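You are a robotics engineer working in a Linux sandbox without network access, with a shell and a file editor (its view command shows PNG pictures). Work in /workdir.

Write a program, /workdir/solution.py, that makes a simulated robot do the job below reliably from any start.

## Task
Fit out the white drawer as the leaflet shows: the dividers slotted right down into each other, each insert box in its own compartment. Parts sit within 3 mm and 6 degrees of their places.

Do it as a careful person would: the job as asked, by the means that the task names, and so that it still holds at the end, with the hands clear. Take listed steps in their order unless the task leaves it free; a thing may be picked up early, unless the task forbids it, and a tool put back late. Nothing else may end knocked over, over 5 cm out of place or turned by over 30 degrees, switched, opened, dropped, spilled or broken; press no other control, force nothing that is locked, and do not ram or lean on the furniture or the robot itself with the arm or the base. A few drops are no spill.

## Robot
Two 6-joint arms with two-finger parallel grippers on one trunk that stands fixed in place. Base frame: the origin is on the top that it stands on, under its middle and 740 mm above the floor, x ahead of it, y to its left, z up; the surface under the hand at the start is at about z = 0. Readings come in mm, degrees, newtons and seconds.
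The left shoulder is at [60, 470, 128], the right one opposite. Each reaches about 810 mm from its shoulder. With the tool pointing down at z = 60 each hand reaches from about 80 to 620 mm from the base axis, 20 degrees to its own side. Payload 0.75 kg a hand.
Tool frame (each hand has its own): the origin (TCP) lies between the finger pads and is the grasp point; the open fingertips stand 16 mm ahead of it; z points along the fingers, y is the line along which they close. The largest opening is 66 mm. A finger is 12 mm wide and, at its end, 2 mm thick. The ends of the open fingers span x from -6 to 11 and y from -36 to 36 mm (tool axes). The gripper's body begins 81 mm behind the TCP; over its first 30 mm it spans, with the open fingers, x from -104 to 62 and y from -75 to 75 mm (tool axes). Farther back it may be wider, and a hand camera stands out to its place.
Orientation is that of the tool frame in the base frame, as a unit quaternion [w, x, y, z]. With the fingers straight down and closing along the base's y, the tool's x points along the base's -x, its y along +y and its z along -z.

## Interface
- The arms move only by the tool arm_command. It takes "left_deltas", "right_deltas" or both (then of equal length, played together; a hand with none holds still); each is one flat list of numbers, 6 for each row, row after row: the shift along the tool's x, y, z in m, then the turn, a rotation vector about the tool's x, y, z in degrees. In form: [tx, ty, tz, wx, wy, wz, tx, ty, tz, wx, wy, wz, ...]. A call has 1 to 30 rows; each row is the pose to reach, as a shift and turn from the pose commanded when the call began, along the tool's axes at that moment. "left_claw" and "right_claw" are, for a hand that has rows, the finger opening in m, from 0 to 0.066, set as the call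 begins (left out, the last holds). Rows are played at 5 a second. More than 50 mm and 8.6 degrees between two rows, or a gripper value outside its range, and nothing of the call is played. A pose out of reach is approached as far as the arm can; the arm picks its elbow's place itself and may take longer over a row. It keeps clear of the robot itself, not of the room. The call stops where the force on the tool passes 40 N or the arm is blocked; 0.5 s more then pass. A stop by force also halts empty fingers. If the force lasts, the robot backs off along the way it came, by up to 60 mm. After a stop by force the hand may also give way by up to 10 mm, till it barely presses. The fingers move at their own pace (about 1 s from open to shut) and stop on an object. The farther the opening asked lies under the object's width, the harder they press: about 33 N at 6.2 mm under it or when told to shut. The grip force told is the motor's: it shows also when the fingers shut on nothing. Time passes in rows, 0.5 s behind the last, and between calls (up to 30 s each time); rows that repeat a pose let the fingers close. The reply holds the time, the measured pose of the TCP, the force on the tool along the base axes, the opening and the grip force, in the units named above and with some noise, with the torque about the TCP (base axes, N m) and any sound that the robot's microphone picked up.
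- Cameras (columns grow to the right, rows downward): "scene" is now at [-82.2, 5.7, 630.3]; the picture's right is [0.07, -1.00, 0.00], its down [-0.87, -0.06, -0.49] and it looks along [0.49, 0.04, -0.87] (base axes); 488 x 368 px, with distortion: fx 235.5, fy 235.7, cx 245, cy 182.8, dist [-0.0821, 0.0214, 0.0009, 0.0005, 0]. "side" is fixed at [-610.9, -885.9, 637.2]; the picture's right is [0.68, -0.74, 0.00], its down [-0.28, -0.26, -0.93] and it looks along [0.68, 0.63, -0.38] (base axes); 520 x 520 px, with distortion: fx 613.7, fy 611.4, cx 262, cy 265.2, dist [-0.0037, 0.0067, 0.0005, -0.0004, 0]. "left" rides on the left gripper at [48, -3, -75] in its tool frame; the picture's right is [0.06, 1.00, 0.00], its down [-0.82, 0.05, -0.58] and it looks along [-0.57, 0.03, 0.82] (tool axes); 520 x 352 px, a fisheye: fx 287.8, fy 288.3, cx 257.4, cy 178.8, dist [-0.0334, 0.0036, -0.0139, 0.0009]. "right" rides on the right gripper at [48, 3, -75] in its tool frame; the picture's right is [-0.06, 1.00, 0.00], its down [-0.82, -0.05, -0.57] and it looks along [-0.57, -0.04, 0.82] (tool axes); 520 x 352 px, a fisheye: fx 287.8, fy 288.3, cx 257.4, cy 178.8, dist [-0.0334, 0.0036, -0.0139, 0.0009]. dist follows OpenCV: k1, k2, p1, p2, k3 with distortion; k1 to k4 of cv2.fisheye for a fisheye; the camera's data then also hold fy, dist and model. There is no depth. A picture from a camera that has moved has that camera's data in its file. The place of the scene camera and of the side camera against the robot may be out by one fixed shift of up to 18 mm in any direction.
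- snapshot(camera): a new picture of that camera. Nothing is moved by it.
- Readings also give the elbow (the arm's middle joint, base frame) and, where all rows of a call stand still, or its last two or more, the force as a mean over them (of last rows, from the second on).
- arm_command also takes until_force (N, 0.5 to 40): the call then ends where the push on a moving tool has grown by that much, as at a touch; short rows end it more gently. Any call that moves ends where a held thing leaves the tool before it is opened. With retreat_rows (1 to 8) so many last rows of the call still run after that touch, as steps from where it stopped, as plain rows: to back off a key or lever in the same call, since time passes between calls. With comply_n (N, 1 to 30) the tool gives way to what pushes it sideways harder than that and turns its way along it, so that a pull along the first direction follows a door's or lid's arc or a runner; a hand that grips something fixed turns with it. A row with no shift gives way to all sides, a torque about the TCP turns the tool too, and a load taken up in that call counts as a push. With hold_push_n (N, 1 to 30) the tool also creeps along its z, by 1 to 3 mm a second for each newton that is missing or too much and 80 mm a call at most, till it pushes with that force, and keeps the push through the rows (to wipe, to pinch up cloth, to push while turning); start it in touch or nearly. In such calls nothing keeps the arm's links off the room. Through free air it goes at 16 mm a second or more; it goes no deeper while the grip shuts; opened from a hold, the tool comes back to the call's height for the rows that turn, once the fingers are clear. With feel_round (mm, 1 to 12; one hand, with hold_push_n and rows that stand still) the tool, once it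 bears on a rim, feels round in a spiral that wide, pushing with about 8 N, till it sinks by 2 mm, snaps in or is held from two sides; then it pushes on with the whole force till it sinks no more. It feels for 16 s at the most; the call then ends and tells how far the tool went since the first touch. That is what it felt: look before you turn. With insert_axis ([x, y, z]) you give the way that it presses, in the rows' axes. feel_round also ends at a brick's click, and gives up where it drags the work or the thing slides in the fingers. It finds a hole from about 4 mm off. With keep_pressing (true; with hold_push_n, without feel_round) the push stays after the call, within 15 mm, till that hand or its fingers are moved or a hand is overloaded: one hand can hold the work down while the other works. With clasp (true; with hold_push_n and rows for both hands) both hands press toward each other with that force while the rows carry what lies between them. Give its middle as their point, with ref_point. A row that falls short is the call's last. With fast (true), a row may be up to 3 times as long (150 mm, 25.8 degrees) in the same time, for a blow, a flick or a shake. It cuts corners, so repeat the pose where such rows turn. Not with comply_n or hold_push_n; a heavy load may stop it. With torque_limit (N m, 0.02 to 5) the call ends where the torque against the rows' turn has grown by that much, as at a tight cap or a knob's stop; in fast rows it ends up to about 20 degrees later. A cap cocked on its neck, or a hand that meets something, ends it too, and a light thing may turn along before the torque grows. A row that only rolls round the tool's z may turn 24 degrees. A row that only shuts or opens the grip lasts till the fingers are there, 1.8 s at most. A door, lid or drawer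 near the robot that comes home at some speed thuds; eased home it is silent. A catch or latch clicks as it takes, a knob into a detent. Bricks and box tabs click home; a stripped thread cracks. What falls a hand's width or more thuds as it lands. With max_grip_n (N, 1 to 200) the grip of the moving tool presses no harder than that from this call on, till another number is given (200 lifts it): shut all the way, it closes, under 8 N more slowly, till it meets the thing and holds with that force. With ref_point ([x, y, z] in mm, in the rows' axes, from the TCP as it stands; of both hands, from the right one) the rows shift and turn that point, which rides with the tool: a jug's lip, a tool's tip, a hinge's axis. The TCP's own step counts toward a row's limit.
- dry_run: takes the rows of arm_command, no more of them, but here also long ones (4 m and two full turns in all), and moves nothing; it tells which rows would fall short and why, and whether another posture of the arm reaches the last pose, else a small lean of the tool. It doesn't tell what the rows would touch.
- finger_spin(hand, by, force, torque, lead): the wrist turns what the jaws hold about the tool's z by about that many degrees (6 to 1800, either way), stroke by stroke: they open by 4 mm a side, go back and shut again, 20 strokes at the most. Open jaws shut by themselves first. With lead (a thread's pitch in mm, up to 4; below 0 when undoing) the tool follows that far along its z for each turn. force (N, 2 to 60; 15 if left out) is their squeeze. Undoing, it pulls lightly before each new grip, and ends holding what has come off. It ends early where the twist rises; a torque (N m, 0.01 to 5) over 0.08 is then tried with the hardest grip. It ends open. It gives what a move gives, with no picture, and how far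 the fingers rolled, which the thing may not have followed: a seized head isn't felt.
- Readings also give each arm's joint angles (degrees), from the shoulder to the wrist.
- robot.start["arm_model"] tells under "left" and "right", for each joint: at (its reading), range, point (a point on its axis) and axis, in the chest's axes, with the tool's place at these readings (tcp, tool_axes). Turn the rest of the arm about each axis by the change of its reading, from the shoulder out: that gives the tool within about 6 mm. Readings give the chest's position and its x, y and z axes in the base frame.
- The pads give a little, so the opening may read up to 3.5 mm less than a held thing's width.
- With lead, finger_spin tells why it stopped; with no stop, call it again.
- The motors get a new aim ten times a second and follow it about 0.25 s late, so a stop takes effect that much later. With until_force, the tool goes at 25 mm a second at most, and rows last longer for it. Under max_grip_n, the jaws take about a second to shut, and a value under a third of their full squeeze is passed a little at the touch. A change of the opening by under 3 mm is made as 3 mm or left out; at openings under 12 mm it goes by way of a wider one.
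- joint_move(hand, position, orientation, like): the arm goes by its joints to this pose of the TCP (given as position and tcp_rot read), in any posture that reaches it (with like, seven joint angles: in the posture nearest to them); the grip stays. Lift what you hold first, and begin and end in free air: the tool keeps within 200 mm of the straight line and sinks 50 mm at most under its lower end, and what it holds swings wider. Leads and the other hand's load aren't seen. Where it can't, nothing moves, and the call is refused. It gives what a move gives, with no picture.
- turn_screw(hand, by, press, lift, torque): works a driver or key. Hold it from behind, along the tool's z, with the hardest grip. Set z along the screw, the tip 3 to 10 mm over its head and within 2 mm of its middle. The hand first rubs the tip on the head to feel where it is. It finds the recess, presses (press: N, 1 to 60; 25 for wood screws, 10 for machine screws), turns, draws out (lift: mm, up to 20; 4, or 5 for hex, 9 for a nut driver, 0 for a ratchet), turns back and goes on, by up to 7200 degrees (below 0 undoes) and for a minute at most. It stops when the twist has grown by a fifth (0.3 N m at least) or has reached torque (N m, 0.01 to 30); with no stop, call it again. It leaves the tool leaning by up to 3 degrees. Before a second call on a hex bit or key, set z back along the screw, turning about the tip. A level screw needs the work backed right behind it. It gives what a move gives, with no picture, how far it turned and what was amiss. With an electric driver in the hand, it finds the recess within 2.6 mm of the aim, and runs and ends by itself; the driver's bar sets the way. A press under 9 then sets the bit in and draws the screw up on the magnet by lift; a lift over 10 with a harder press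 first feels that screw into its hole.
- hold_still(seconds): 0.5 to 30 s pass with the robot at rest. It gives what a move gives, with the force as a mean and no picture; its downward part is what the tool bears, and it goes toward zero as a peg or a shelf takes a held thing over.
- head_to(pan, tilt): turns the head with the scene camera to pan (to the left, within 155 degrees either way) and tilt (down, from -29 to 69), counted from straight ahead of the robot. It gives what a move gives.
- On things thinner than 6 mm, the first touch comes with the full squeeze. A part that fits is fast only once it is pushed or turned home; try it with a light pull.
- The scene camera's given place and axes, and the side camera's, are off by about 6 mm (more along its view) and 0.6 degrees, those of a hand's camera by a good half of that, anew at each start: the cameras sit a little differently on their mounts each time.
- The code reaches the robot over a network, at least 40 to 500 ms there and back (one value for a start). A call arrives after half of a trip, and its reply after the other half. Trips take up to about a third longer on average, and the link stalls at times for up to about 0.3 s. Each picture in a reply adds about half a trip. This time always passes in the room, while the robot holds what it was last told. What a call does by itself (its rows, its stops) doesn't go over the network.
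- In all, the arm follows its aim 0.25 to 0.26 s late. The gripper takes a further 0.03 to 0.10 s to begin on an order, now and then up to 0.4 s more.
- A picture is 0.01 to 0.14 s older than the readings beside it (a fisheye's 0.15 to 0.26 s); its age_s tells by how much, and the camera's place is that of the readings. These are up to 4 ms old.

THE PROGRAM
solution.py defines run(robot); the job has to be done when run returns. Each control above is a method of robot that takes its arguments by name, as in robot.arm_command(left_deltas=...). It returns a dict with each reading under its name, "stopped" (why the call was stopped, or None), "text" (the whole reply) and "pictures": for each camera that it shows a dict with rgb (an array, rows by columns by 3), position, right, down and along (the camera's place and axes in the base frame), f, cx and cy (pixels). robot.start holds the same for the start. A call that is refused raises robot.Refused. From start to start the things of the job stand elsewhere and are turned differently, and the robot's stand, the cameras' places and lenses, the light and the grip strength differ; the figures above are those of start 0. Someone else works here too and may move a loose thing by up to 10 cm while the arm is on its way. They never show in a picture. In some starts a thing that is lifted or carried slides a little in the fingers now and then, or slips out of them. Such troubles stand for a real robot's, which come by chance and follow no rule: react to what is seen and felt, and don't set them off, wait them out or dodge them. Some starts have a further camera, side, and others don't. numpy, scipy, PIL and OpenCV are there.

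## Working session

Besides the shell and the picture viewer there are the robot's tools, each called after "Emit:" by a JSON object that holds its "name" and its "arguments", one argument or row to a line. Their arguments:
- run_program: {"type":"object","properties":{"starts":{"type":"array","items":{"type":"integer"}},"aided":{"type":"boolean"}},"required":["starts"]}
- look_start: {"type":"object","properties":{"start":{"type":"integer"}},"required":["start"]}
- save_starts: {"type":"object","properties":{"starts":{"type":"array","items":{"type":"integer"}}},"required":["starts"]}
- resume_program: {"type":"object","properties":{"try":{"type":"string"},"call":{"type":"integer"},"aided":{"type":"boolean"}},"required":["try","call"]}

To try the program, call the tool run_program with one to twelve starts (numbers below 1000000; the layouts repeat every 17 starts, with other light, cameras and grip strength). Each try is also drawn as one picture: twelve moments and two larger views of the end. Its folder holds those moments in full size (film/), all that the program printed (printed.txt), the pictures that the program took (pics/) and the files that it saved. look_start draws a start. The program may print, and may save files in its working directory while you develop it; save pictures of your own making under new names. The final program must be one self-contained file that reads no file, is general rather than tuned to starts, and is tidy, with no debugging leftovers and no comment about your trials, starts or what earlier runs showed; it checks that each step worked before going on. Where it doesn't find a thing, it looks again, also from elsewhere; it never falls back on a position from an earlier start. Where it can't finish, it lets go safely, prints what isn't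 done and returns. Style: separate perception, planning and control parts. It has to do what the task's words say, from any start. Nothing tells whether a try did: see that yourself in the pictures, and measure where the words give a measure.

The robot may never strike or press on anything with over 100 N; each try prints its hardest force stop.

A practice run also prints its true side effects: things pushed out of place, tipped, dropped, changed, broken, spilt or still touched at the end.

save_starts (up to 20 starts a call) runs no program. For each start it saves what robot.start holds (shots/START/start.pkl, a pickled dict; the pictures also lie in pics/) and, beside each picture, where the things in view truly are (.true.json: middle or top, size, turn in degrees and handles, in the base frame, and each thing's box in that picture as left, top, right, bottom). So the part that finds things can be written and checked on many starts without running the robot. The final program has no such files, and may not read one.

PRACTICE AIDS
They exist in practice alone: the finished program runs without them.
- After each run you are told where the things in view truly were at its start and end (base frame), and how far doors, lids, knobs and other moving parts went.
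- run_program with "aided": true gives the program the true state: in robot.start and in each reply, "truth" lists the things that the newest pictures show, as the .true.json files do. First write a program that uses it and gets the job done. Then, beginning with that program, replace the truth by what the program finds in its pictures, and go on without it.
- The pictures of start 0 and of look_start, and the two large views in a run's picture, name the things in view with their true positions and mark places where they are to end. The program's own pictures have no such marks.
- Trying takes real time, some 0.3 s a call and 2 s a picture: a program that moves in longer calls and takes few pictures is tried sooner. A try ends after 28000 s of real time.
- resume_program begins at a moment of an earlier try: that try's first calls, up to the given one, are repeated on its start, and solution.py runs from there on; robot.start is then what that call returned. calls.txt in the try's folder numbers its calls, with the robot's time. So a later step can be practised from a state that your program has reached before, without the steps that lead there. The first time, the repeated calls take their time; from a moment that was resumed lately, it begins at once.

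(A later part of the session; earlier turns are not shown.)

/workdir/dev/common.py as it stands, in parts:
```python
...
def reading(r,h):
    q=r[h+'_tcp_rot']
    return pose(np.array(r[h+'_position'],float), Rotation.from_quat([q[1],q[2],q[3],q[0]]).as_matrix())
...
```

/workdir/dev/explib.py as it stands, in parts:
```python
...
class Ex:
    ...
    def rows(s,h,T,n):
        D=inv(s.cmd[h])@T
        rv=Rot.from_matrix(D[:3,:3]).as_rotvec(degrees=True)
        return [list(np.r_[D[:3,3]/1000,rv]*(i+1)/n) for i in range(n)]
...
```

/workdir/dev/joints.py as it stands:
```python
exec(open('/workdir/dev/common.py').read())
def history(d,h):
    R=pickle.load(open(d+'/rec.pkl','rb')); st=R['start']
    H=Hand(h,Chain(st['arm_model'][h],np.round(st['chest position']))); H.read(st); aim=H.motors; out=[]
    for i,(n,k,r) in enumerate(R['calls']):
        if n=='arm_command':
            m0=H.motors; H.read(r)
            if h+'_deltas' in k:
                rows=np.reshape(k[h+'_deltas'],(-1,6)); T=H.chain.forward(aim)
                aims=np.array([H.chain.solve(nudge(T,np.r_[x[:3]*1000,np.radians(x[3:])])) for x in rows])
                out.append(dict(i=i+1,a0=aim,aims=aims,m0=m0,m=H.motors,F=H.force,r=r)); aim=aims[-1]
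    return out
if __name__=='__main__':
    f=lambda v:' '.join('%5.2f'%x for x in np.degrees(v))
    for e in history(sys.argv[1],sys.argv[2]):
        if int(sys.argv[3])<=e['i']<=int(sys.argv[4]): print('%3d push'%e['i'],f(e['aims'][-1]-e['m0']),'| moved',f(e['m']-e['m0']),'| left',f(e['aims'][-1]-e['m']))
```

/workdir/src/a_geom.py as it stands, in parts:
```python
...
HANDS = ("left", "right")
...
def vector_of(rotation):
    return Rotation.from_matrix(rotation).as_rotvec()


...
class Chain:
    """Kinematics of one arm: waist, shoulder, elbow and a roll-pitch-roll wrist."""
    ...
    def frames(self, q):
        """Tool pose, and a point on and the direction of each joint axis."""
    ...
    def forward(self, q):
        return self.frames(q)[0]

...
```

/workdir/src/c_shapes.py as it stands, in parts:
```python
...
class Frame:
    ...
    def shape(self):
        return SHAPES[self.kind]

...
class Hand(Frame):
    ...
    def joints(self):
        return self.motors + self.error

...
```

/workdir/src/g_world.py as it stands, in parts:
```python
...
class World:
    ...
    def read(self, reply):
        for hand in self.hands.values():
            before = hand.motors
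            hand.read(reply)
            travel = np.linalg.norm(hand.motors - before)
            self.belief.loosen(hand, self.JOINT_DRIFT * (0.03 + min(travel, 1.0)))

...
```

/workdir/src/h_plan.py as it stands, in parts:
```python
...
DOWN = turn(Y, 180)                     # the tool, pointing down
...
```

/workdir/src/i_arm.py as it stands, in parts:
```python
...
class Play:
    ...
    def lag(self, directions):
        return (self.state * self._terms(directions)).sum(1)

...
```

```bash
cd /workdir; cat > dev/sum.py <<'E'
import sys,re,glob
for d in sys.argv[1:]:
    print('##',d); cur=''
    for l in open(d+'/log.txt'):
        m=re.match(r'\[(\d+) (\d+)s\] *(.*)',l)
        if not m: continue
        c,t,x=m.groups(); nums=lambda x:[float(v) for v in re.findall(r'-?\d+\.?\d*',x)]
        if x.startswith('=== '):
            if cur: print(cur)
            w=x.split(); n=nums(x); cur='[%s %ss] %s %s'%(c,t,w[2],w[3][0].upper())+(' s%d l%d:'%(max(abs(n[0]),abs(n[1])),n[3]) if w[1]=='FIT' else ' '+w[1])
        elif x.startswith('approach'): cur+='a'
        elif x.startswith('inch'): cur+='.'
        elif x.startswith('lined'): cur+='|'
        elif x.startswith('at '):
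            n=nums(x)
            if n[0]<51.5: cur+=' %d'%round(n[0]) + ('/%d'%round(n[1]) if n[1]-n[0]>1.5 else '')
        elif x.startswith('wiggle'): cur+=' w'
        elif x.startswith('RELEASED'): cur+=' => '+' '.join('%.1f'%v for v in nums(x)[2:])
        elif x.startswith(('HARDLY','NOTSEEN')): cur+=' <%s%s %s>'%(x[0],x.split()[1],' '.join(a[1:]+'/'+b[1:] for a,b in re.findall(r'sup (\S+) all (\S+)',x)))
        elif x.startswith(('STOP','TROUBLE','!')): cur+=' {'+c+' '+x[:150]+'}'
        elif x.startswith('END'): cur+=' END %ss real %s'%(t,x.split()[-1])
    print(cur)
E
python dev/sum.py runs/010_*
```

```text
## runs/010_start13
[7 13s] long L s27 l0:aa <H5 .68/.77 .99/.90>... 50/60...| 45/50 47 w 41/44 25/29 8 -2/0 => -0.0 -0.3 0.0 0.3 0.1 0.0
[56 103s] long L s27 l5:aa <H21 .91/.75 .99/.86>.........| 48/51 49/53 w 48/50 w 48 w 45/50....| 47/51 50/52 w 51 w 48/50 w 48.| 48/51 w w 50/55 48 23/49...| 47/50 48/50 w 49 w 48 33/35 19/23 4/6 1/3 1/2 w 1 w 0/2 w 0 => -0.1 -0.1 0.3 -0.2 0.0 0.0
[202 339s] short R s0 l0:aa..| 40 22 w 18 1 1 => 0.3 0.5 0.9 -0.4 0.2 0.1
[244 416s] short R s0 l0:aa...| 41 24 20 3 0 => 0.6 0.0 0.7 -0.9 0.1 -0.0
[287 494s] short R s0 l0:aa..| 42 25 24 w 22 w 18 4 0 => 0.7 -0.1 0.7 -0.4 0.2 -0.2
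[335 579s] red L s0 l0:aaa....| 44 42 24 <H119 .74/.96 .74/.96 .74/.96> 6 <H120 .66/.96 .67/.96 .67/.96> 3 => -1.8 1.2 0.6 0.4 0.5 -0.1
[382 656s] red R s0 l0:aa.| 41 20 4 4 => 0.6 -0.1 0.4 0.3 0.8 0.6
[421 726s] blue R s0 l0:aa. <H142 .74/.90 .74/.90 .74/.90>.| 42 21 1 => -0.3 -1.2 0.3 0.6 0.1 -0.2
[458 790s] blue L s0 l10:aa..| 39 18 1 => -0.8 0.2 0.8 1.2 0.3 -0.2 END 861s real 815.83
## runs/010_start2
[7 13s] long L s27 l0:aa <H3 .56/.77 .53/.74 .57/.76>.....| 42 22 3 1 => -0.4 -0.2 0.3 0.4 -0.0 0.0
[49 85s] long L s27 l0:a <H16 .74/.81 .74/.83 .73/.83>a <H17 .65/.76 .74/.81 .75/.81>a..... 51/55...| 44 24 6 1 => -0.6 -0.3 0.5 0.1 -0.3 0.0
[98 152s] short R s0 l0:aa..| 34/51.| 36/50...| 40 23 21/25 w 23 w 23 w 23..| 40 22 w 20 1 => 0.4 0.0 1.0 -0.4 0.2 -0.1
[185 290s] short R s0 l5:aa..| 42/44 26 23 w 20 2 1 w 0 => -1.2 -1.5 0.8 -0.9 0.3 -0.2
[234 373s] short L s52 l20:aaaa......| 39 18 1 => 0.6 -0.2 0.6 -0.4 -0.0 0.2
[281 450s] red L s0 l0:aa <H93 .46/.37 .93/.81> <H94 .46/.91 .58/.93 .56/.93>.| <H96 .66/.94 .66/.94 .65/.94> 40 <H97 .67/.94 .66/.94 .67/.94> 19 <H98 .71/.96 .72/.96 .72/.96> 8 <H99 .73/.96 .73/.96 .72/.96> 8 => 1.4 -0.3 1.0 -0.2 0.3 -0.1
[319 520s] red R s0 l0:aaaa..| <H111 .73/.92 .73/.92 .73/.92> 44 <H112 .72/.93 .73/.93 .73/.93> 42/44 39 <H114 .72/.94 .72/.94 .72/.94> 22/24 <H115 .74/.93 .75/.93 .75/.93> 5 <H116 .74/.94 .74/.93 .74/.93> 5 => 0.0 -0.1 0.0 0.3 0.5 -0.2
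[367 592s] blue L s0 l0:aa <H121 .73/.86 .73/.87 .72/.87>.| <H126 .73/.94 .73/.94 .73/.94> 41 20 2 => -0.3 -0.8 0.1 0.3 0.2 0.3
[401 648s] blue R s0 l0:aa <H136 .74/.91 .74/.91 .74/.91>.. <H137 .75/.89 .76/.89>| <H138 .70/.90 .71/.90 .71/.90> 41 24 6 4 4 => 0.5 -0.2 0.9 -0.0 0.7 1.3 END 726s real 712.82
## runs/010_start6
[7 13s] long L s27 l0:aa... 45/58..| 43/48 21/48......| 45 25 6 1 => 0.7 0.2 1.0 -0.5 -0.0 0.1
[68 108s] long L s27 l0:aa...| 45/50 48/50 w 43 26 8 0 0 => -0.7 0.1 0.7 -0.4 0.1 0.1
[117 183s] short R s0 l0:aa...| 40 23/25 22/23 w 17 0 => 0.2 -0.3 0.9 0.3 -0.1 0.0
[161 258s] short R s0 l0:aa...| 41/43 23/26 21/23 w 17 0 => 0.3 -0.1 0.7 0.3 -0.1 0.1
[206 332s] short R s0 l0: <H64 .68/.89 .76/.92>aaa.....| 43/46 44/46 w 40/50...| 42/46 46/48 w 44/46 44/46 w 43/45 w 40 26/29 25/27 22/25 22/25 w 22 w 22/24 w 22..| 41/43 27/29 22 22 w 22 w 18 3/5 1/3 0 0 => 0.5 -0.4 0.6 0.0 0.0 -0.4
[336 520s] red R s0 l0:aa.| 38 17 <H114 .73/.94 .73/.94 .73/.94> 8 8 => -0.8 -0.2 0.7 -0.5 -0.4 -0.7
[372 572s] red L s0 l0:aaa..| <H126 .62/.93 .65/.94 .65/.94> 44 <H127 .68/.94 .68/.94 .67/.94> 41 24 4 3 => 0.3 -0.9 0.8 0.6 0.4 0.0
[416 642s] blue L s0 l0:aaa..| <H141 .74/.93 .75/.93 .75/.94> 40 20 2 => 1.4 -0.5 0.7 -0.5 0.8 -0.4
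[454 707s] blue R s0 l0:aa.....| 38 17 1 => 0.3 0.5 0.3 0.1 -0.1 -0.3 END 791s real 798.47
## runs/010_start8
[7 13s] long L s27 l0: <H0 .75/.81 .74/.80 .75/.80> <H1 .67/.70 .65/.69 .65/.68>a <H2 .67/.75 .67/.73 .67/.73>a <H3 .70/.74 .69/.74 .71/.75>..| 42 20 1 => -0.3 -0.3 0.8 -0.9 -0.2 0.0
[41 79s] long L s27 l0: <H13 .67/.81 .67/.80 .65/.80>a <H14 .67/.81 .65/.77 .65/.77>a <H15 .62/.74 .60/.73 .62/.74>..| 47/50 49 w 50 w 49 w 46/50......| 46 27 8/10 0 => -0.1 -0.1 0.5 -0.7 0.2 -0.0
[108 185s] short R s0 l0:aa..| 40/42 21 3/5 1/2 1 w 1 => 0.3 -0.9 0.7 -0.1 -0.3 -0.5
[154 261s] short R s0 l0:aa...| 39/45 42 25 22 w 18 1 => -0.2 -0.6 0.7 0.1 -0.1 0.1
[204 338s] short R s0 l5:aa....| 42/54..| 43 46 w 43 26/28 27/29 w 23 21 w 17 3/5 3/5 w 4/5 w <H87 .74/.83 .76/.83> 3 w <H88 .74/.84 .74/.84 .74/.84> 1 0 => 0.9 -1.1 0.5 -0.5 0.1 -0.1
[289 473s] red R s0 l0: <N92 .00/.66 .03/.20 .26/.71> END 479s real 515.53
```

View /workdir/runs/010_start13/film.png

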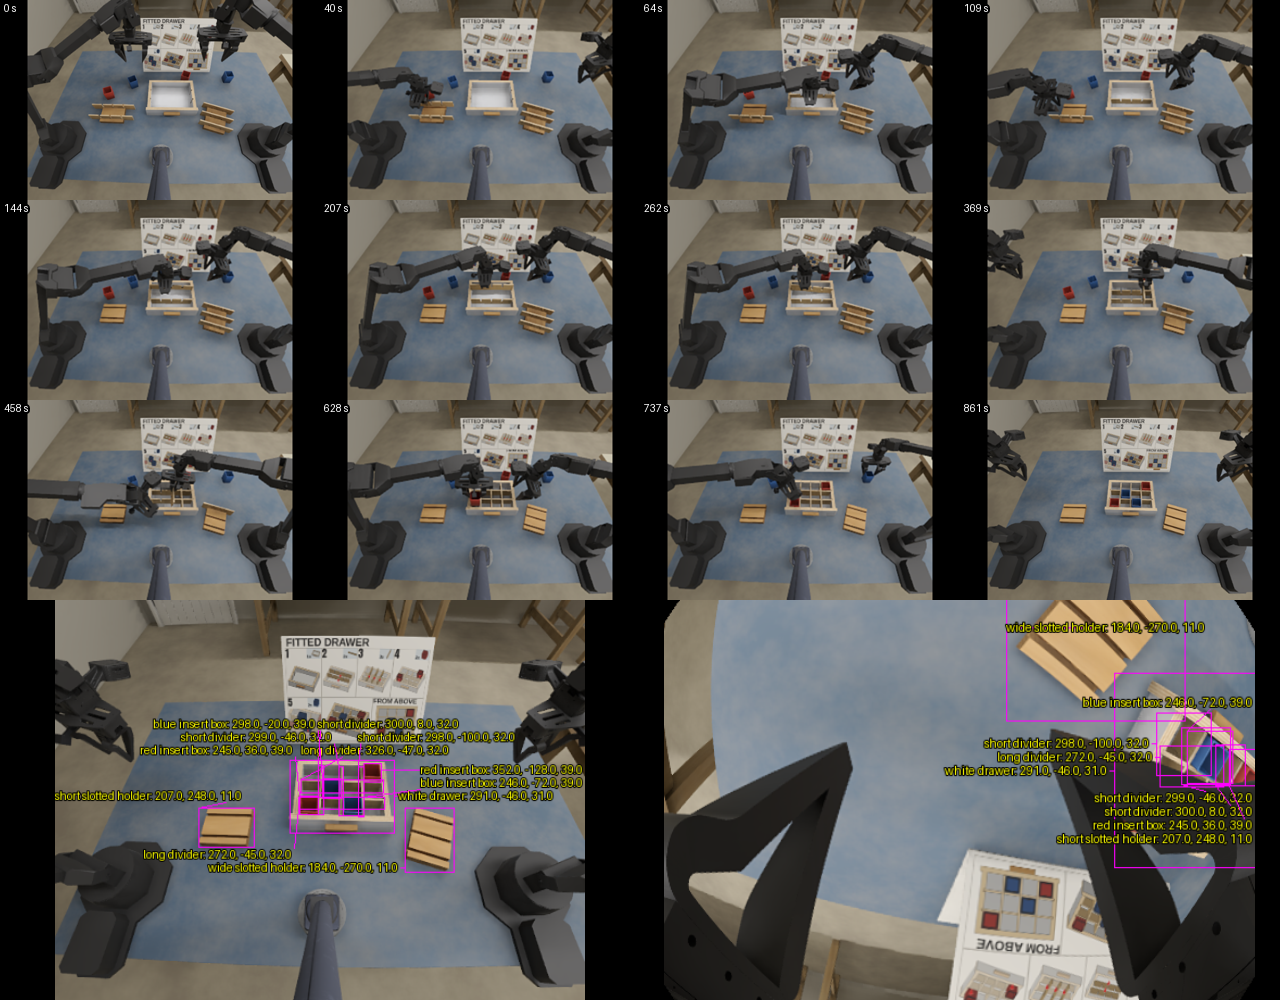

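```bash
cd /workdir && grep -v "LOOK" runs/010_start13/log.txt | sed 's/  */ /g' | awk -F'[[ ]' '$2>=20 && $2<=150' | cut -c1-150
```

```text
[21 53s] HARDLY 5 drawer sup 0.68 all 0.77 blur 1.6; sup 0.99 all 0.90 blur 5.6; l[ 2.7 -0.4 7.3 1.2 1. -0.2] f [ 0.2 -0.6 0. 0. 0. 0.2]
[23 53s] at [73.5 75. ] [ 0. 2.8 74.2 0. 0.4 0.5] F [-2. 6.3 -2. ] grip [ 0.3 -0. -5.3 -0.8 2.9 -0.1]
[24 58s] inch [ 0.1 1.2 -3.1 0.1 0. -0.6] 2.76
[25 60s] inch [ 2. 1.3 -2.9 0.1 -0.4 0. ] 3.51
[26 62s] inch [ 2. 1.2 -2.1 0.1 -0.5 0. ] 3.39
[28 62s] at [50.1 59.6] [ 3. -1.9 54.8 -12.1 -2.2 0.4] F [ 0.3 -0.7 -2.1] grip [-0.2 0.1 -3.4 -0.7 1.1 0. ]
[29 64s] inch [-1.1 0.3 0.5 -0.2 0. 0.2] 1.72
[30 66s] inch [-1. -0.1 0.3 -0.3 -0. 0.1] 1.45
[31 67s] inch [-0.9 -0.1 0.3 -0.3 -0. 0. ] 1.38
[33 67s] at [55.3 58.1] [ -0.9 -2.8 56.7 -12.4 -0.4 0.1] F [ 0.8 -2.7 -0.6] grip [-0.4 0.1 -2.4 -0.6 0.6 0.1]
[33 67s] lined up [-0.9 -0.1 1.1 -0.4 -0.4 0. ] 1.46
[36 73s] at [45.3 49.9] [-0.8 0.7 47.6 -0.3 1.2 -0.4] F [-2.6 5.7 -1.1] grip [-0.2 0.1 -2. -0.4 1.2 -0. ]
[39 76s] at [47.3 48.7] [-0.4 -0.3 48. -0.2 0.3 0. ] F [-2.9 5.6 -1.1] grip [-0.1 0.1 -2.2 -0.3 1.3 -0. ]
[39 76s] wiggle 1
[42 83s] at [41. 44.] [-0.2 0.1 42.5 -0.1 0.8 0.1] F [ 2.1 -5.4 0.3] grip [ 0.1 0.1 -2.2 -0.3 2. 0. ]
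[45 87s] at [24.8 28.7] [-1.2 -0.3 26.8 -0.3 1. -0.1] F [0.1 0.1 1.1] grip [ 0. 0.1 -2.3 -0.3 2.2 -0.1]
[48 91s] at [7.6 7.9] [ 0.2 -0.1 7.8 -0.1 0.1 0. ] F [-1.5 3. 0.2] grip [ 0.2 0. -2.3 -0.4 2.1 -0.2]
[51 94s] at [-2.1 0.4] [ 0.2 -0.2 -0.8 -0.2 -0.6 -0.1] F [ 0.6 -1.9 4.8] grip [ 0.3 0. -2.3 -0.5 0.9 -0.2]
[56 103s] RELEASED [-0.2 0.3] [-0. -0.3 0. 0.3 0.1 0. ]
[56 103s] === FIT long left grip [27. -0. 23.] 5.00 seat [ 0. 27.] 180.00
[60 112s] approach 34 [-0. -0.9 1.3 0.4 0.2 0.1]
[62 114s] approach 0 [-0.9 0.1 -0.5 -0.2 -0.2 0. ]
[63 117s] width 5.00
[66 122s] at [83.8 93. ] [296.5 149.2 88.4 1.2 2.4 -1. ] F [ 0.2 0.1 -2.3] grip [ 1.8 0. -6.1 -1.4 2.2 0. ]
[68 132s] lookout [ 0.7 -0. 1.8 0.2 1.3 -1. ]
[71 137s] HARDLY 21 drawer sup 0.91 all 0.75 blur 1.6; sup 0.99 all 0.86 blur 6.1; l[-4.2 -0.9 -4.8 0.4 -1.7 -0.2] f [ 0.2 -0.9 -0. 0. -0. 0.2]
[73 137s] at [61. 81.] [ 3.3 -0. 71. -0.4 -5.3 0.5] F [-2.9 5.9 -1.6] grip [ 1.9 -0.1 -6.8 -0.8 -2.4 0. ]
[74 143s] inch [ 1.4 1. -7.6 0.4 -0.9 0. ] 4.49
[75 144s] inch [-0.5 2.3 -0.9 0.1 0.1 -0.2] 2.74
[76 146s] inch [ 1.4 0.7 -1.2 -0.3 -0.4 0. ] 2.27
[78 146s] at [54.5 59.1] [ 2.6 -2. 56.8 -12.4 -0.9 0.1] F [ 0.1 0.1 -1.1] grip [ 1. 0.1 -4.3 -0.7 -3.2 0.1]
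[79 149s] inch [ 1.2 -0.5 1.7 -0.7 -0.6 0. ] 2.10
[80 150s] inch [ 0.2 -0.8 2.1 -0.8 -0.3 -0. ] 1.46
[81 152s] inch [ 0.2 -0.8 2.1 -0.8 -0.3 -0. ] 1.46
[83 152s] at [56.3 60.7] [ 1.2 -3.1 58.5 -12.9 -0.8 0.1] F [ 0.1 0. -1.3] grip [ 0.6 0.1 -3. -0.5 -3.6 0.1]
[84 155s] inch [ 0.3 1. 2.8 -0.4 -0.7 0.1] 1.98
[85 156s] inch [ 1.3 -0.2 2.4 -0.8 -0.9 0. ] 2.42
[86 158s] inch [ 0.3 -0.8 3.8 -0.8 -0.6 0.1] 2.27
[88 158s] at [57.6 62.2] [ 0.7 -2.9 59.9 -12.9 -0.9 0.2] F [-0.8 2. -1.7] grip [ 0.3 0.1 -2.5 -0.4 -3.8 0.1]
[88 158s] lined up [ 0.7 -0.8 4.2 -0.9 -0.9 0.1] 2.65
[91 164s] at [47.9 50.9] [-1.8 0.3 49.4 -0.5 0.8 -0.4] F [-3.2 5. -1. ] grip [ 0.5 0.1 -2.3 -0.4 -3.8 0. ]
[94 167s] at [49.2 52.6] [-1.8 -1.2 50.9 -0.3 0.9 0.2] F [-2.2 3.8 -1.1] grip [ 0.6 0.1 -2.4 -0.4 -3.8 0. ]
[94 167s] wiggle 1
[97 173s] at [47.9 49.9] [-1.9 -1.3 48.9 -0.2 0.5 0.2] F [ 2. -5. 1.3] grip [ 0.6 0.1 -2.4 -0.4 -3.7 0.1]
[97 173s] wiggle 2
[100 179s] at [48.2 48.9] [-1.8 -0.1 48.5 -0.4 0.2 -0.7] F [ 3.6 -6.1 2.5] grip [-0.1 0.1 -2.2 -0.4 -4.4 -0.2]
[100 179s] wiggle 3
[103 186s] at [45.2 50. ] [-4.7 -0.7 47.6 -0.5 1.3 0.1] F [ 3.5 -5.9 2. ] grip [ 0.6 0.1 -2.5 -0.3 -4.1 -0. ]
[106 189s] at [64. 66.4] [-0.3 -1.4 65.2 -0.5 0.6 0.2] F [-0.6 0.6 -2. ] grip [-0. 0. -2.5 -0.2 -3.8 0. ]
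[107 193s] inch [-1.4 0.3 -0.7 0.1 0.3 0.1] 2.11
[108 194s] inch [ 0. -1.2 -1. -0.2 -0. 0.1] 1.46
[109 196s] inch [-1.1 -0.2 -0.6 0. 0.2 0.1] 1.63
[111 196s] at [54.6 56.6] [ -1.3 -3.5 55.6 -11.9 0.2 0.2] F [ 1. -2.5 -1. ] grip [ 0. 0. -2.2 -0.2 -4. 0.1]
[112 198s] inch [-0.5 -0.4 -0.7 0.1 -0. 0.2] 1.04
[114 198s] at [54.3 55.7] [ -0.3 -3.7 55. -12. -0.1 0.2] F [ 1.9 -3.1 -0.1] grip [ 0. 0. -2.1 -0.2 -4. 0.1]
[114 198s] lined up [-0.3 -0.6 -0.8 0. -0.1 0.2] 1.03
[117 204s] at [46.8 50.8] [-0.7 0.4 48.8 -0.5 1. -0.4] F [-3.1 4.9 -1.2] grip [ 0.5 0. -2.2 -0.2 -3.5 0. ]
[120 207s] at [50.1 52. ] [-0.8 -0.9 51.1 -0.4 0.5 0.2] F [-2.8 5.4 -1. ] grip [ 0.6 0. -2.4 -0.2 -3.5 0.1]
[120 207s] wiggle 1
[123 213s] at [50.8 52.3] [-0.5 -0.8 51.6 -0.3 0.4 -0.1] F [ 1.5 -3.5 0.2] grip [ 0.7 0. -2.4 -0.2 -3.5 0.1]
[123 213s] wiggle 2
[126 220s] at [48.2 49.9] [-0.4 -1. 49. -0.5 0.4 -0.1] F [ 2.8 -4.8 1. ] grip [ 0.7 0. -2.4 -0.2 -3.3 0.1]
[126 220s] wiggle 3
[129 226s] at [48.2 49. ] [-1.1 -0.6 48.6 -0.3 0.2 -0.4] F [ 3.6 -5.6 2.3] grip [ 0.5 0. -2.3 -0.3 -3.5 -0.1]
[132 229s] at [61.6 61.7] [ 0.9 0.3 61.7 -0.1 0. -0. ] F [ 0.1 -0.2 -2.4] grip [ 0. 0. -2.3 -0.2 -3.4 -0.1]
[133 233s] inch [ 0.6 0.7 -0.6 -0.1 -0.1 0. ] 1.21
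[135 233s] at [54.7 56.4] [ 0.4 -2.4 55.6 -12.1 -0.1 0.1] F [ 3. -5. -0.] grip [-0.1 0. -1.9 -0.1 -3.6 -0. ]
[135 233s] lined up [ 0.4 0.6 0.1 -0.1 -0.1 0.1] 0.98
[138 239s] at [48.2 50.9] [-1.2 0.2 49.6 -0.4 0.7 -0.3] F [-3. 4.7 -1.5] grip [ 0.4 0. -2.2 -0.1 -3.6 -0. ]
[141 242s] at [51.5 54.3] [-0.1 -1.9 52.9 -0.4 0.7 0. ] F [-3. 4.8 -0.8] grip [ 0.1 0. -2. -0.1 -3.6 0. ]
[141 242s] wiggle 1
[144 248s] at [54. 56.6] [-1.1 -2.3 55.3 -0.4 0.7 0.1] F [ 1.4 -3.2 0.6] grip [ 0.1 0. -1.9 -0.1 -3.6 0. ]
[144 248s] wiggle 2
[147 254s] at [49.8 54.8] [-0.4 -2. 52.3 -0.3 -1.3 -0.4] F [ 3.2 -4.7 1.4] grip [ 0.1 0. -2.8 -0.1 -5.3 0. ]
[150 258s] at [47.8 48. ] [-0.4 -0.7 47.9 -0.1 0.1 -0.4] F [ 2.8 -5.5 0.8] grip [ 0.2 -0. -3.2 -0.2 -5.1 0.1]
```

```bash
cd /workdir && python dev/joints.py runs/010_start13 left 57 200
```

```text
 57 push -11.09 -67.88 87.66  4.90 -26.18 -12.60 | moved -10.62 -67.96 87.56  4.58 -26.28 -12.30 | left -0.46  0.07  0.10  0.32  0.11 -0.30
 59 push  0.24  7.27  6.80  0.78 -11.33 -1.14 | moved  0.09  6.64  6.73  0.67 -11.51 -0.90 | left  0.15  0.63  0.07  0.11  0.18 -0.24
 61 push  0.21  5.06  3.87  0.26 -8.44 -0.62 | moved  0.14  4.21  3.89 -0.04 -8.91  0.00 | left  0.08  0.86 -0.03  0.30  0.47 -0.62
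 63 push  0.08  0.86 -0.03  0.30  0.47 -0.62 | moved  0.03  0.09  0.02  0.02  0.18 -0.20 | left  0.05  0.77 -0.04  0.28  0.29 -0.42
 64 push -0.22 -4.32 -4.06 -0.42  8.04  0.73 | moved  0.07 -4.34 -3.26 -0.42  7.48  0.70 | left -0.29  0.02 -0.80  0.00  0.56  0.03
 65 push -0.22 -6.04 -9.69 -0.47 15.38  1.05 | moved  0.09 -6.24 -8.86 -0.40 15.10  0.70 | left -0.32  0.20 -0.83 -0.07  0.29  0.35
 68 push  4.73 70.31 -91.93 -2.87 23.40  6.77 | moved  4.45 69.88 -91.19 -2.98 23.34  6.40 | left  0.27  0.43 -0.74  0.10  0.05  0.37
 74 push  3.78 -10.73 23.48 -8.81 -22.44  4.88 | moved  3.42 -9.49 23.07 -8.93 -22.04  4.60 | left  0.36 -1.24  0.42  0.12 -0.40  0.28
 75 push  0.45 -2.14  0.76  0.43 -0.76 -0.46 | moved  0.25 -0.97  0.67  0.12 -0.64 -0.10 | left  0.19 -1.17  0.10  0.31 -0.12 -0.36
 76 push -0.05 -0.75 -0.17 -0.43 -0.18  0.62 | moved  0.03 -0.02  0.05 -0.59  0.25  0.40 | left -0.07 -0.73 -0.22  0.16 -0.43  0.22
 79 push -0.05 -0.75 -0.17  0.24 -0.87 -0.06 | moved -0.01 -0.00 -0.00 -0.10 -0.40  0.00 | left -0.03 -0.75 -0.17  0.34 -0.47 -0.06
 80 push -0.05 -0.75 -0.17  0.64 -0.26 -0.06 | moved  0.02 -0.01 -0.02  0.01 -0.22  0.00 | left -0.07 -0.74 -0.15  0.64 -0.04 -0.06
 81 push -0.05 -0.75 -0.17  0.68 -0.26 -0.06 | moved  0.00  0.00  0.00  0.00  0.00  0.00 | left -0.05 -0.75 -0.17  0.68 -0.26 -0.06
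 84 push -0.05 -0.75 -0.17  0.89 -0.26 -0.06 | moved -0.00  0.02 -0.01  0.50 -0.02  0.00 | left -0.04 -0.77 -0.16  0.40 -0.24 -0.06
 85 push -0.05 -0.75 -0.17  0.01 -0.26 -0.06 | moved  0.01  0.01  0.00 -0.40  0.10  0.00 | left -0.05 -0.77 -0.18  0.41 -0.36 -0.06
 86 push -0.05 -0.75 -0.17  0.71 -0.59 -0.06 | moved -0.03 -0.03 -0.17  0.09 -0.06  0.00 | left -0.02 -0.73 -0.00  0.62 -0.53 -0.06
 89 push -5.44  4.89 -7.37 13.96  6.00 -7.74 | moved -5.09  4.45 -6.72 13.40  5.96 -7.60 | left -0.35  0.44 -0.66  0.56  0.04 -0.14
 92 push -0.47  0.35 -0.99  0.43  0.36  0.55 | moved -0.19  0.09 -0.44  0.20  0.36  0.40 | left -0.28  0.26 -0.54  0.23 -0.00  0.15
 95 push -0.27 -0.61  0.22  0.07 -0.04 -0.41 | moved  0.07  0.53 -0.64 -0.21  0.54  0.10 | left -0.34 -1.14  0.86  0.29 -0.58 -0.51
 98 push  0.31 -1.01  1.03  0.50 -0.81 -0.52 | moved  0.05 -0.32  0.65  0.22 -0.73 -0.70 | left  0.26 -0.70  0.38  0.28 -0.08  0.18
101 push  0.15 -1.17  1.37  0.72 -1.26  0.76 | moved -0.01 -0.27  0.84  0.16 -1.33  0.50 | left  0.16 -0.89  0.53  0.56  0.08  0.26
104 push -0.49 -1.20 -3.58  0.09  4.12  0.37 | moved -0.07 -0.24 -3.12 -0.39  4.25  0.30 | left -0.41 -0.96 -0.45  0.48 -0.13  0.07
107 push  4.86 -5.48 10.52 -11.52 -10.82  6.38 | moved  4.58 -4.16 10.23 -11.57 -10.69  6.20 | left  0.29 -1.32  0.29  0.06 -0.13  0.18
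108 push -0.03 -0.88 -0.12 -0.21 -0.09 -0.13 | moved -0.03 -0.04  0.07 -0.41  0.09  0.00 | left  0.01 -0.84 -0.19  0.20 -0.18 -0.13
109 push -0.03 -0.88 -0.12  0.66 -0.09 -0.13 | moved  0.02 -0.01 -0.02  0.31 -0.11  0.00 | left -0.05 -0.87 -0.11  0.36  0.02 -0.13
112 push -0.03 -0.88  0.51  0.25 -0.09 -0.13 | moved  0.00  0.02  0.04 -0.10  0.13  0.00 | left -0.03 -0.90  0.47  0.35 -0.22 -0.13
115 push -4.83  4.68 -7.98 12.47  7.60 -7.10 | moved -4.51  4.22 -7.12 12.00  7.27 -7.00 | left -0.33  0.46 -0.86  0.48  0.32 -0.10
118 push -0.03  0.72 -1.77 -0.04  1.24  0.70 | moved  0.01  0.64 -1.69 -0.30  1.64  0.80 | left -0.03  0.07 -0.08  0.26 -0.40 -0.10
121 push -0.36 -0.79  0.55  0.24 -0.23 -0.68 | moved -0.05  0.10 -0.31  0.08  0.39 -0.40 | left -0.31 -0.90  0.87  0.16 -0.61 -0.28
124 push  0.33 -0.88  0.73  0.15 -0.47 -0.37 | moved  0.06  0.01  0.48 -0.18 -0.52  0.10 | left  0.27 -0.89  0.25  0.33  0.06 -0.47
127 push  0.28 -0.73  0.45  0.57 -0.21  0.26 | moved  0.02  0.31 -0.50  0.07  0.30  0.00 | left  0.26 -1.04  0.95  0.50 -0.50  0.26
130 push -0.37 -1.59 -2.55  0.45  2.66  0.69 | moved  0.05 -0.38 -1.85  0.02  2.54  0.40 | left -0.42 -1.21 -0.69  0.43  0.13  0.29
133 push  4.84 -6.01 10.82 -11.74 -11.03  6.45 | moved  4.63 -4.80 10.76 -11.99 -11.03  6.40 | left  0.21 -1.20  0.06  0.25 -0.00  0.05
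136 push -5.07  5.12 -8.81 12.75  7.87 -7.35 | moved -4.72  4.60 -7.93 12.29  7.66 -7.00 | left -0.35  0.52 -0.87  0.46  0.21 -0.35
139 push -0.48  0.38 -1.22  0.22  0.66  0.32 | moved -0.24 -0.04 -0.56  0.09  0.56  0.00 | left -0.24  0.41 -0.66  0.13  0.10  0.32
142 push -0.22 -0.46 -0.20  0.17  0.31 -0.36 | moved  0.07  0.23 -0.86 -0.11  0.62  0.10 | left -0.29 -0.70  0.67  0.28 -0.31 -0.46
145 push  0.34 -0.74  0.31  0.27  0.07 -0.53 | moved  0.04  0.40 -0.50 -0.09  0.50 -0.30 | left  0.30 -1.14  0.81  0.35 -0.43 -0.23
148 push -0.63 -2.42  3.90  1.49 -3.59 -0.83 | moved -0.20 -1.12  2.97  0.80 -2.82 -0.60 | left -0.43 -1.30  0.93  0.68 -0.78 -0.23
151 push  0.25  0.31  3.14  0.62 -3.64  0.19 | moved  0.08 -0.24  2.39  0.19 -3.19  0.10 | left  0.17  0.55  0.75  0.43 -0.45  0.09
154 push -2.03 -7.05  6.97  5.21 -6.41 -3.41 | moved -1.64 -5.96  6.81  4.72 -6.30 -3.20 | left -0.39 -1.09  0.16  0.49 -0.11 -0.21
157 push  4.76 -5.37  9.63 -12.40 -11.77  6.96 | moved  4.49 -4.22  9.36 -12.60 -11.62  7.10 | left  0.27 -1.15  0.26  0.21 -0.15 -0.14
158 push -0.05 -0.72 -0.16  0.34 -0.07 -1.09 | moved  0.01 -0.02  0.01 -0.20 -0.08 -0.40 | left -0.05 -0.70 -0.17  0.54  0.02 -0.69
159 push -0.05 -0.72 -0.16  0.80 -0.07 -0.41 | moved  0.01 -0.01  0.01  0.40  0.41  0.00 | left -0.06 -0.71 -0.17  0.40 -0.48 -0.41
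162 push -4.84  4.65 -6.89 13.39  7.49 -8.09 | moved -4.52  3.99 -5.84 13.19  7.11 -8.00 | left -0.32  0.66 -1.05  0.19  0.38 -0.09
165 push -0.45  0.56 -1.30 -0.04  0.67  0.34 | moved -0.13 -0.02 -0.14 -0.11  0.17  0.10 | left -0.32  0.58 -1.16  0.07  0.50  0.24
168 push -0.36 -0.31 -0.18  0.40  0.21 -0.38 | moved  0.04  0.40 -0.76 -0.19  0.73  0.10 | left -0.40 -0.71  0.59  0.59 -0.52 -0.48
171 push  0.21 -0.67  0.55  0.64 -0.44 -0.51 | moved -0.06 -0.21  0.59  0.38 -0.51 -0.50 | left  0.28 -0.47 -0.04  0.26  0.07 -0.01
174 push -0.48  1.05  2.25  1.04 -3.18 -1.17 | moved -0.13  0.56  1.97  0.62 -2.91 -0.80 | left -0.35  0.49  0.28  0.41 -0.27 -0.37
177 push -0.40  1.37  1.55  0.81 -2.35 -1.16 | moved -0.05  0.62  1.74  0.58 -2.58 -1.00 | left -0.35  0.76 -0.18  0.23  0.24 -0.16
180 push -0.41  1.68  0.90  0.66 -1.66 -0.82 | moved -0.07  1.30  0.80  0.31 -1.60 -0.40 | left -0.33  0.38  0.10  0.35 -0.06 -0.42
183 push  0.32  0.56  0.57  0.31 -0.89  0.00 | moved  0.05  0.12  0.29 -0.02 -0.61  0.10 | left  0.28  0.45  0.28  0.32 -0.28 -0.10
186 push  0.31  0.31  0.49  0.03 -0.50  0.16 | moved  0.04  0.01  0.19  0.01 -0.31  0.00 | left  0.28  0.30  0.30  0.02 -0.19  0.16
189 push -0.38 -0.66  0.50  0.46 -0.39 -0.60 | moved  0.02  0.03 -0.13  0.01  0.17 -0.10 | left -0.39 -0.68  0.63  0.45 -0.56 -0.50
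192 push  0.20 -0.74  0.72  0.64 -0.67 -0.71 | moved -0.11  0.07  0.07  0.29 -0.14 -0.20 | left  0.31 -0.81  0.65  0.34 -0.53 -0.51
195 push  0.37 -0.63  0.41  0.11 -0.40 -0.30 | moved  0.00 -0.01  0.21  0.01 -0.46 -0.20 | left  0.37 -0.62  0.20  0.11  0.06 -0.10
198 push  0.37 -0.62  0.20  0.11  0.06 -0.10 | moved  0.02 -0.01  0.01 -0.09  0.01  0.00 | left  0.35 -0.61  0.19  0.20  0.05 -0.10
199 push -0.05 -3.36 -3.71 -0.59  5.23  1.26 | moved  0.01 -2.08 -3.36 -0.70  5.62  0.90 | left -0.06 -1.28 -0.35  0.11 -0.40  0.36
200 push -0.05 -2.88 -5.41 -0.52  6.43  1.39 | moved  0.02 -1.70 -5.01 -0.72  6.79  1.20 | left -0.07 -1.19 -0.40  0.21 -0.35  0.19
```

```bash
cd /workdir && cat > dev/lag.py <<'E'
exec(open('/workdir/dev/joints.py').read().split("if __name__")[0])
def load(c,q):
    T,P,A=c.frames(q)
    M=[(P[1]*.4+P[2]*.6,.8,2),(P[2]*.5+P[4]*.5,.73,3),(P[4]+T[:3,2]*90,.95,6)]
    return np.array([sum(m*np.cross(p-P[j],-Z)@A[j] for p,m,n in M if j<n) for j in range(6)])*9.81e-3
def data(dirs):
  for d in dirs:
    R=pickle.load(open(d+'/rec.pkl','rb')); st=R['start']
    for h in HANDS:
        c=Chain(st['arm_model'][h],np.round(st['chest position'])); rows=[]
        for e in history(d,h):
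            if c.forward(e['m'])[2,3]<105 and e['r'][h+'_width']<50 and not 15<e['r'][h+'_width']<30: continue
            rows.append((np.degrees(e['m']-e['m0']),np.degrees(e['aims'][-1]-e['m']),load(c,e['m']),np.degrees(e['aims'][-1]-e['aims'][max(-6,-len(e['aims']))]),np.degrees(e['m'])))
        yield d,h,np.array(rows).transpose(1,2,0)
if __name__=='__main__':
  D=list(data(sys.argv[1:]))
  np.set_printoptions(precision=2)
  for j in range(6):
    print('joint',j)
    for d,h,(mv,left,g,last,q) in D:
        k=(abs(mv[j])>.25)&(np.sign(last[j])==np.sign(mv[j])); s=np.sign(mv[j,k]); G=g[j if j in(1,2,3,4) else 1,k]
        A=np.c_[1+0*s,G,s,s*abs(G)]; x=np.linalg.lstsq(A,left[j,k],rcond=None)[0]; x0=np.linalg.lstsq(A[:,::2],left[j,k],rcond=None)[0]
        print('  ',d[-7:],h[0],k.sum(),x,'rms %.2f (was %.2f)'%((A@x-left[j,k]).std(),(A[:,::2]@x0-left[j,k]).std()),x0,'g',G.min().round(1),G.max().round(1))
E
python dev/lag.py runs/010_*
```

```text
joint 0
   start13 l 28 [ 0.47 -0.08 -0.24  0.08] rms 0.24 (was 0.36) [0.17 0.05] g 1.7 9.2
   start13 r 23 [ 0.25 -0.03 -0.08  0.05] rms 0.15 (was 0.20) [0.16 0.12] g 1.7 8.9
   _start2 l 26 [-0.31  0.02  0.36 -0.02] rms 0.15 (was 0.18) [-0.19  0.27] g 1.7 9.9
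   _start2 r 26 [ 0.66 -0.08 -0.44  0.09] rms 0.27 (was 0.45) [0.27 0.  ] g 1.7 9.5
   _start6 l 28 [ 0.39 -0.08 -0.47  0.1 ] rms 0.27 (was 0.38) [ 0.16 -0.06] g 1.6 8.9
   _start6 r 29 [ 0.33 -0.04  0.05  0.02] rms 0.30 (was 0.31) [0.15 0.09] g 1.7 8.8
   _start8 l 14 [ 0.69 -0.21 -0.59  0.23] rms 0.22 (was 0.31) [ 0.26 -0.04] g 1.7 9.1
   _start8 r 17 [ 0.22 -0.03  0.12  0.01] rms 0.28 (was 0.29) [0.11 0.13] g 1.7 9.1
joint 1
   start13 l 45 [ 0.83 -0.15  0.1   0.08] rms 0.12 (was 0.52) [0.03 0.49] g 1.7 9.2
   start13 r 46 [ 0.55 -0.14  0.17  0.07] rms 0.12 (was 0.43) [-0.19  0.5 ] g 1.7 8.9
   _start2 l 50 [ 0.87 -0.21  0.28  0.05] rms 0.23 (was 0.61) [-0.29  0.47] g 1.7 9.9
   _start2 r 40 [ 1.15 -0.2   0.42  0.03] rms 0.20 (was 0.56) [-0.04  0.53] g 1.7 9.6
   _start6 l 42 [ 0.63 -0.12  0.09  0.08] rms 0.14 (was 0.45) [-0.04  0.51] g 1.6 8.9
   _start6 r 49 [ 0.67 -0.15  0.15  0.08] rms 0.15 (was 0.48) [-0.16  0.55] g 1.7 8.8
   _start8 l 20 [ 0.78 -0.15  0.21  0.07] rms 0.16 (was 0.49) [0.11 0.43] g 1.7 9.1
   _start8 r 29 [ 0.7  -0.15  0.14  0.07] rms 0.18 (was 0.53) [-0.1   0.53] g 1.7 9.1
joint 2
   start13 l 50 [-0.94  0.16  1.7  -0.36] rms 0.27 (was 0.28) [-0.28  0.31] g 3.0 4.1
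   start13 r 48 [-1.48  0.36  1.52 -0.3 ] rms 0.28 (was 0.28) [-0.1   0.39] g 3.0 4.0
   _start2 l 51 [-4.23  1.13  3.89 -0.93] rms 0.40 (was 0.43) [0.02 0.39] g 3.0 4.1
   _start2 r 48 [ 1.75 -0.48 -1.36  0.43] rms 0.46 (was 0.46) [-0.09  0.29] g 3.0 4.1
   _start6 l 45 [-0.71  0.15  1.66 -0.34] rms 0.27 (was 0.28) [-0.12  0.38] g 3.0 3.9
   _start6 r 49 [-4.02  1.02  4.96 -1.24] rms 0.26 (was 0.28) [-0.14  0.28] g 3.0 4.1
   _start8 l 22 [-3.66  0.92  4.39 -1.11] rms 0.17 (was 0.21) [-0.15  0.24] g 3.0 3.9
   _start8 r 28 [-3.79  0.98  4.31 -1.04] rms 0.36 (was 0.38) [-0.04  0.35] g 3.0 3.9
joint 3
   start13 l 36 [ 0.03  1.33  0.04 -0.98] rms 0.43 (was 0.46) [ 0.06 -0.06] g -0.2 0.2
   start13 r 25 [-0.01 13.21  0.1  13.24] rms 0.44 (was 0.44) [0.   0.12] g -0.3 0.0
   _start2 l 27 [ 0.64 -2.42  0.39 -2.88] rms 0.30 (was 0.35) [0.62 0.27] g -0.3 0.1
   _start2 r 28 [-0.2   9.74 -0.08 13.55] rms 0.42 (was 0.44) [-0.16  0.06] g -0.1 0.1
   _start6 l 25 [ 0.37 10.24 -0.17  9.87] rms 0.45 (was 0.54) [-0.06  0.2 ] g -0.4 0.2
   _start6 r 27 [0.05 4.05 0.09 3.6 ] rms 0.45 (was 0.49) [0.01 0.12] g -0.4 0.4
   _start8 l 11 [0.03 9.38 0.42 7.99] rms 0.30 (was 0.39) [-0.09  0.32] g -0.4 0.3
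   _start8 r 16 [ 0.15  1.35 -0.    0.09] rms 0.32 (was 0.33) [ 0.14 -0.06] g -0.2 0.3
joint 4
   start13 l 53 [ 0.16 -1.35  0.04 -0.22] rms 0.25 (was 0.28) [0.03 0.07] g -0.0 0.4
   start13 r 48 [0.04 2.   0.06 2.72] rms 0.24 (was 0.24) [0.06 0.1 ] g -0.0 0.3
   _start2 l 51 [-0.08 -1.29  0.17 -1.24] rms 0.31 (was 0.32) [-0.07  0.13] g -0.3 0.3
   _start2 r 48 [-0.04  0.38 -0.04  0.22] rms 0.31 (was 0.31) [-0.04 -0.04] g -0.1 0.4
   _start6 l 44 [0.03 0.19 0.07 0.15] rms 0.19 (was 0.19) [0.02 0.08] g -0.1 0.2
   _start6 r 50 [ 0.08  3.63 -0.06  3.58] rms 0.25 (was 0.26) [ 0.11 -0.03] g -0.1 0.3
   _start8 l 22 [-0.01 -1.62 -0.06  1.04] rms 0.18 (was 0.20) [ 0.02 -0.  ] g -0.1 0.1
   _start8 r 29 [-0.03  0.36 -0.04  1.62] rms 0.32 (was 0.32) [-0.03  0.01] g -0.1 0.2
joint 5
   start13 l 44 [ 0.51 -0.08  0.09  0.01] rms 0.34 (was 0.40) [0.07 0.1 ] g 1.7 9.2
   start13 r 28 [ 0.15 -0.02  0.2   0.02] rms 0.30 (was 0.30) [0.08 0.27] g 1.7 8.9
   _start2 l 37 [-0.29  0.01  0.2   0.02] rms 0.32 (was 0.33) [-0.25  0.31] g 1.7 9.9
   _start2 r 35 [ 0.91 -0.11  0.5  -0.02] rms 0.33 (was 0.44) [0.25 0.36] g 1.7 9.5
   _start6 l 36 [ 0.73 -0.11  0.15  0.01] rms 0.42 (was 0.50) [0.1  0.22] g 1.6 8.9
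   _start6 r 35 [ 0.28 -0.04  0.03  0.04] rms 0.33 (was 0.36) [0.06 0.24] g 1.7 8.8
   _start8 l 17 [ 0.66 -0.1   0.27 -0.  ] rms 0.30 (was 0.41) [0.2  0.23] g 1.7 9.1
   _start8 r 19 [ 0.31 -0.04  0.36 -0.  ] rms 0.41 (was 0.43) [0.1  0.28] g 1.7 9.1
```

```bash
cd /workdir && cat > dev/lag2.py <<'E'
exec(open('/workdir/dev/lag.py').read().split("if __name__=='__main__':\n  D")[0])
np.set_printoptions(precision=2)
ALL=[]
for d,h,(mv,left,g,last,q) in data(sys.argv[1:]):
    st=pickle.load(open(d+'/rec.pkl','rb'))['start']; c=Chain(st['arm_model'][h],np.round(st['chest position']))
    A=[];b=[];J_=[]
    T0=reading(st,h)
    for i in range(mv.shape[1]):
        T,P,ax=c.frames(np.radians(q[:,i])); Ji=np.linalg.inv(np.hstack([np.cross(ax,T0[:3,3]-P)/57.3,ax]).T)
        for j in range(6):
            if abs(mv[j,i])>.25 and np.sign(last[j,i])==np.sign(mv[j,i]):
                s=np.sign(mv[j,i]); A.append(np.r_[Ji[j],np.eye(6)[j]*s,(j==1)*s*g[1,i],(j==1)*g[1,i]]); b.append(left[j,i]); J_.append((j,abs(mv[j,i]),s,abs(last[j,i])))
    A=np.array(A);b=np.array(b);J_=np.array(J_)
    x=np.linalg.lstsq(A,b,rcond=None)[0]; r=b-A@x
    print(d[-7:],h[0],'E',x[:6].round(1),'f',x[6:12],x[12:].round(3),'rms',np.array([r[J_[:,0]==j].std() for j in range(6)]),np.degrees(vector_of(DOWN[:3,:3]@T0[:3,:3].T)).round(1))
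    ALL.append(np.c_[J_,r*J_[:,2]])
ALL=np.vstack(ALL)
for j in range(6):
    print(j,[ '%.2f±%.2f'%(ALL[k,4].mean(),ALL[k,4].std()) for a,b in ((0,1),(1,3),(3,10),(10,25),(25,400)) for k in [(ALL[:,0]==j)&(ALL[:,1]>a)&(ALL[:,1]<b)] if k.any()])
E
python dev/lag2.py runs/010_*
```

```text
start13 l E [ 1.5 -1.8 -7.5  0.9  0.7 -0.1] f [0.34 0.2  0.33 0.08 0.05 0.22] [ 0.07 -0.17] rms [0.11 0.12 0.23 0.15 0.25 0.19] [-1.  -0.8  0.3]
start13 r E [ 1.3  1.5 -4.6 -0.7  0.6  0. ] f [0.32 0.25 0.41 0.1  0.12 0.29] [ 0.06 -0.16] rms [0.1  0.12 0.23 0.2  0.19 0.22] [ 0.7 -0.7 -0.3]
_start2 l E [ 1.1 -0.3 -6.8  0.3  1.  -0.1] f [0.3  0.32 0.41 0.09 0.14 0.28] [ 0.05 -0.17] rms [0.15 0.18 0.3  0.13 0.24 0.24] [-0.3 -1.3  0.2]
_start2 r E [  1.    2.1 -10.4  -1.3   0.7   0.1] f [ 0.31  0.36  0.38  0.07 -0.02  0.28] [ 0.04 -0.19] rms [0.12 0.16 0.35 0.12 0.23 0.19] [ 1.1 -0.7 -0.5]
_start6 l E [ 1.  -1.2 -8.1  0.9  0.8 -0. ] f [0.18 0.26 0.39 0.17 0.07 0.27] [ 0.06 -0.17] rms [0.18 0.17 0.25 0.17 0.18 0.23] [-1.1 -0.8  0.3]
_start6 r E [ 1.   1.6 -6.3 -0.8  0.7  0.1] f [ 0.26  0.29  0.35  0.13 -0.01  0.16] [ 0.06 -0.17] rms [0.17 0.16 0.24 0.17 0.22 0.23] [ 1.  -0.8 -0.3]
_start8 l E [ 1.4 -1.2 -6.4  0.8  0.6 -0.1] f [ 0.24  0.29  0.27  0.21 -0.02  0.36] [ 0.06 -0.17] rms [0.17 0.14 0.18 0.15 0.17 0.23] [-1.  -0.8  0.3]
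_start8 r E [ 0.6  0.7 -7.5 -0.8  0.8 -0. ] f [0.29 0.2  0.41 0.1  0.04 0.42] [ 0.07 -0.16] rms [0.16 0.18 0.32 0.18 0.27 0.25] [ 1.1 -0.9 -0.5]
0 ['-0.05±0.11', '0.02±0.09', '0.08±0.13', '-0.01±0.11', '0.02±0.18']
1 ['0.03±0.15', '-0.01±0.14', '-0.05±0.15', '-0.04±0.14', '0.05±0.16']
2 ['-0.11±0.24', '0.02±0.29', '0.04±0.30', '0.04±0.37', '-0.10±0.28']
3 ['-0.02±0.16', '-0.06±0.15', '0.02±0.21', '0.06±0.16', '0.08±0.17']
4 ['0.02±0.30', '0.05±0.20', '-0.03±0.28', '-0.01±0.22', '0.12±0.16']
5 ['-0.06±0.22', '0.04±0.20', '-0.10±0.18', '-0.04±0.20', '0.06±0.24']
```

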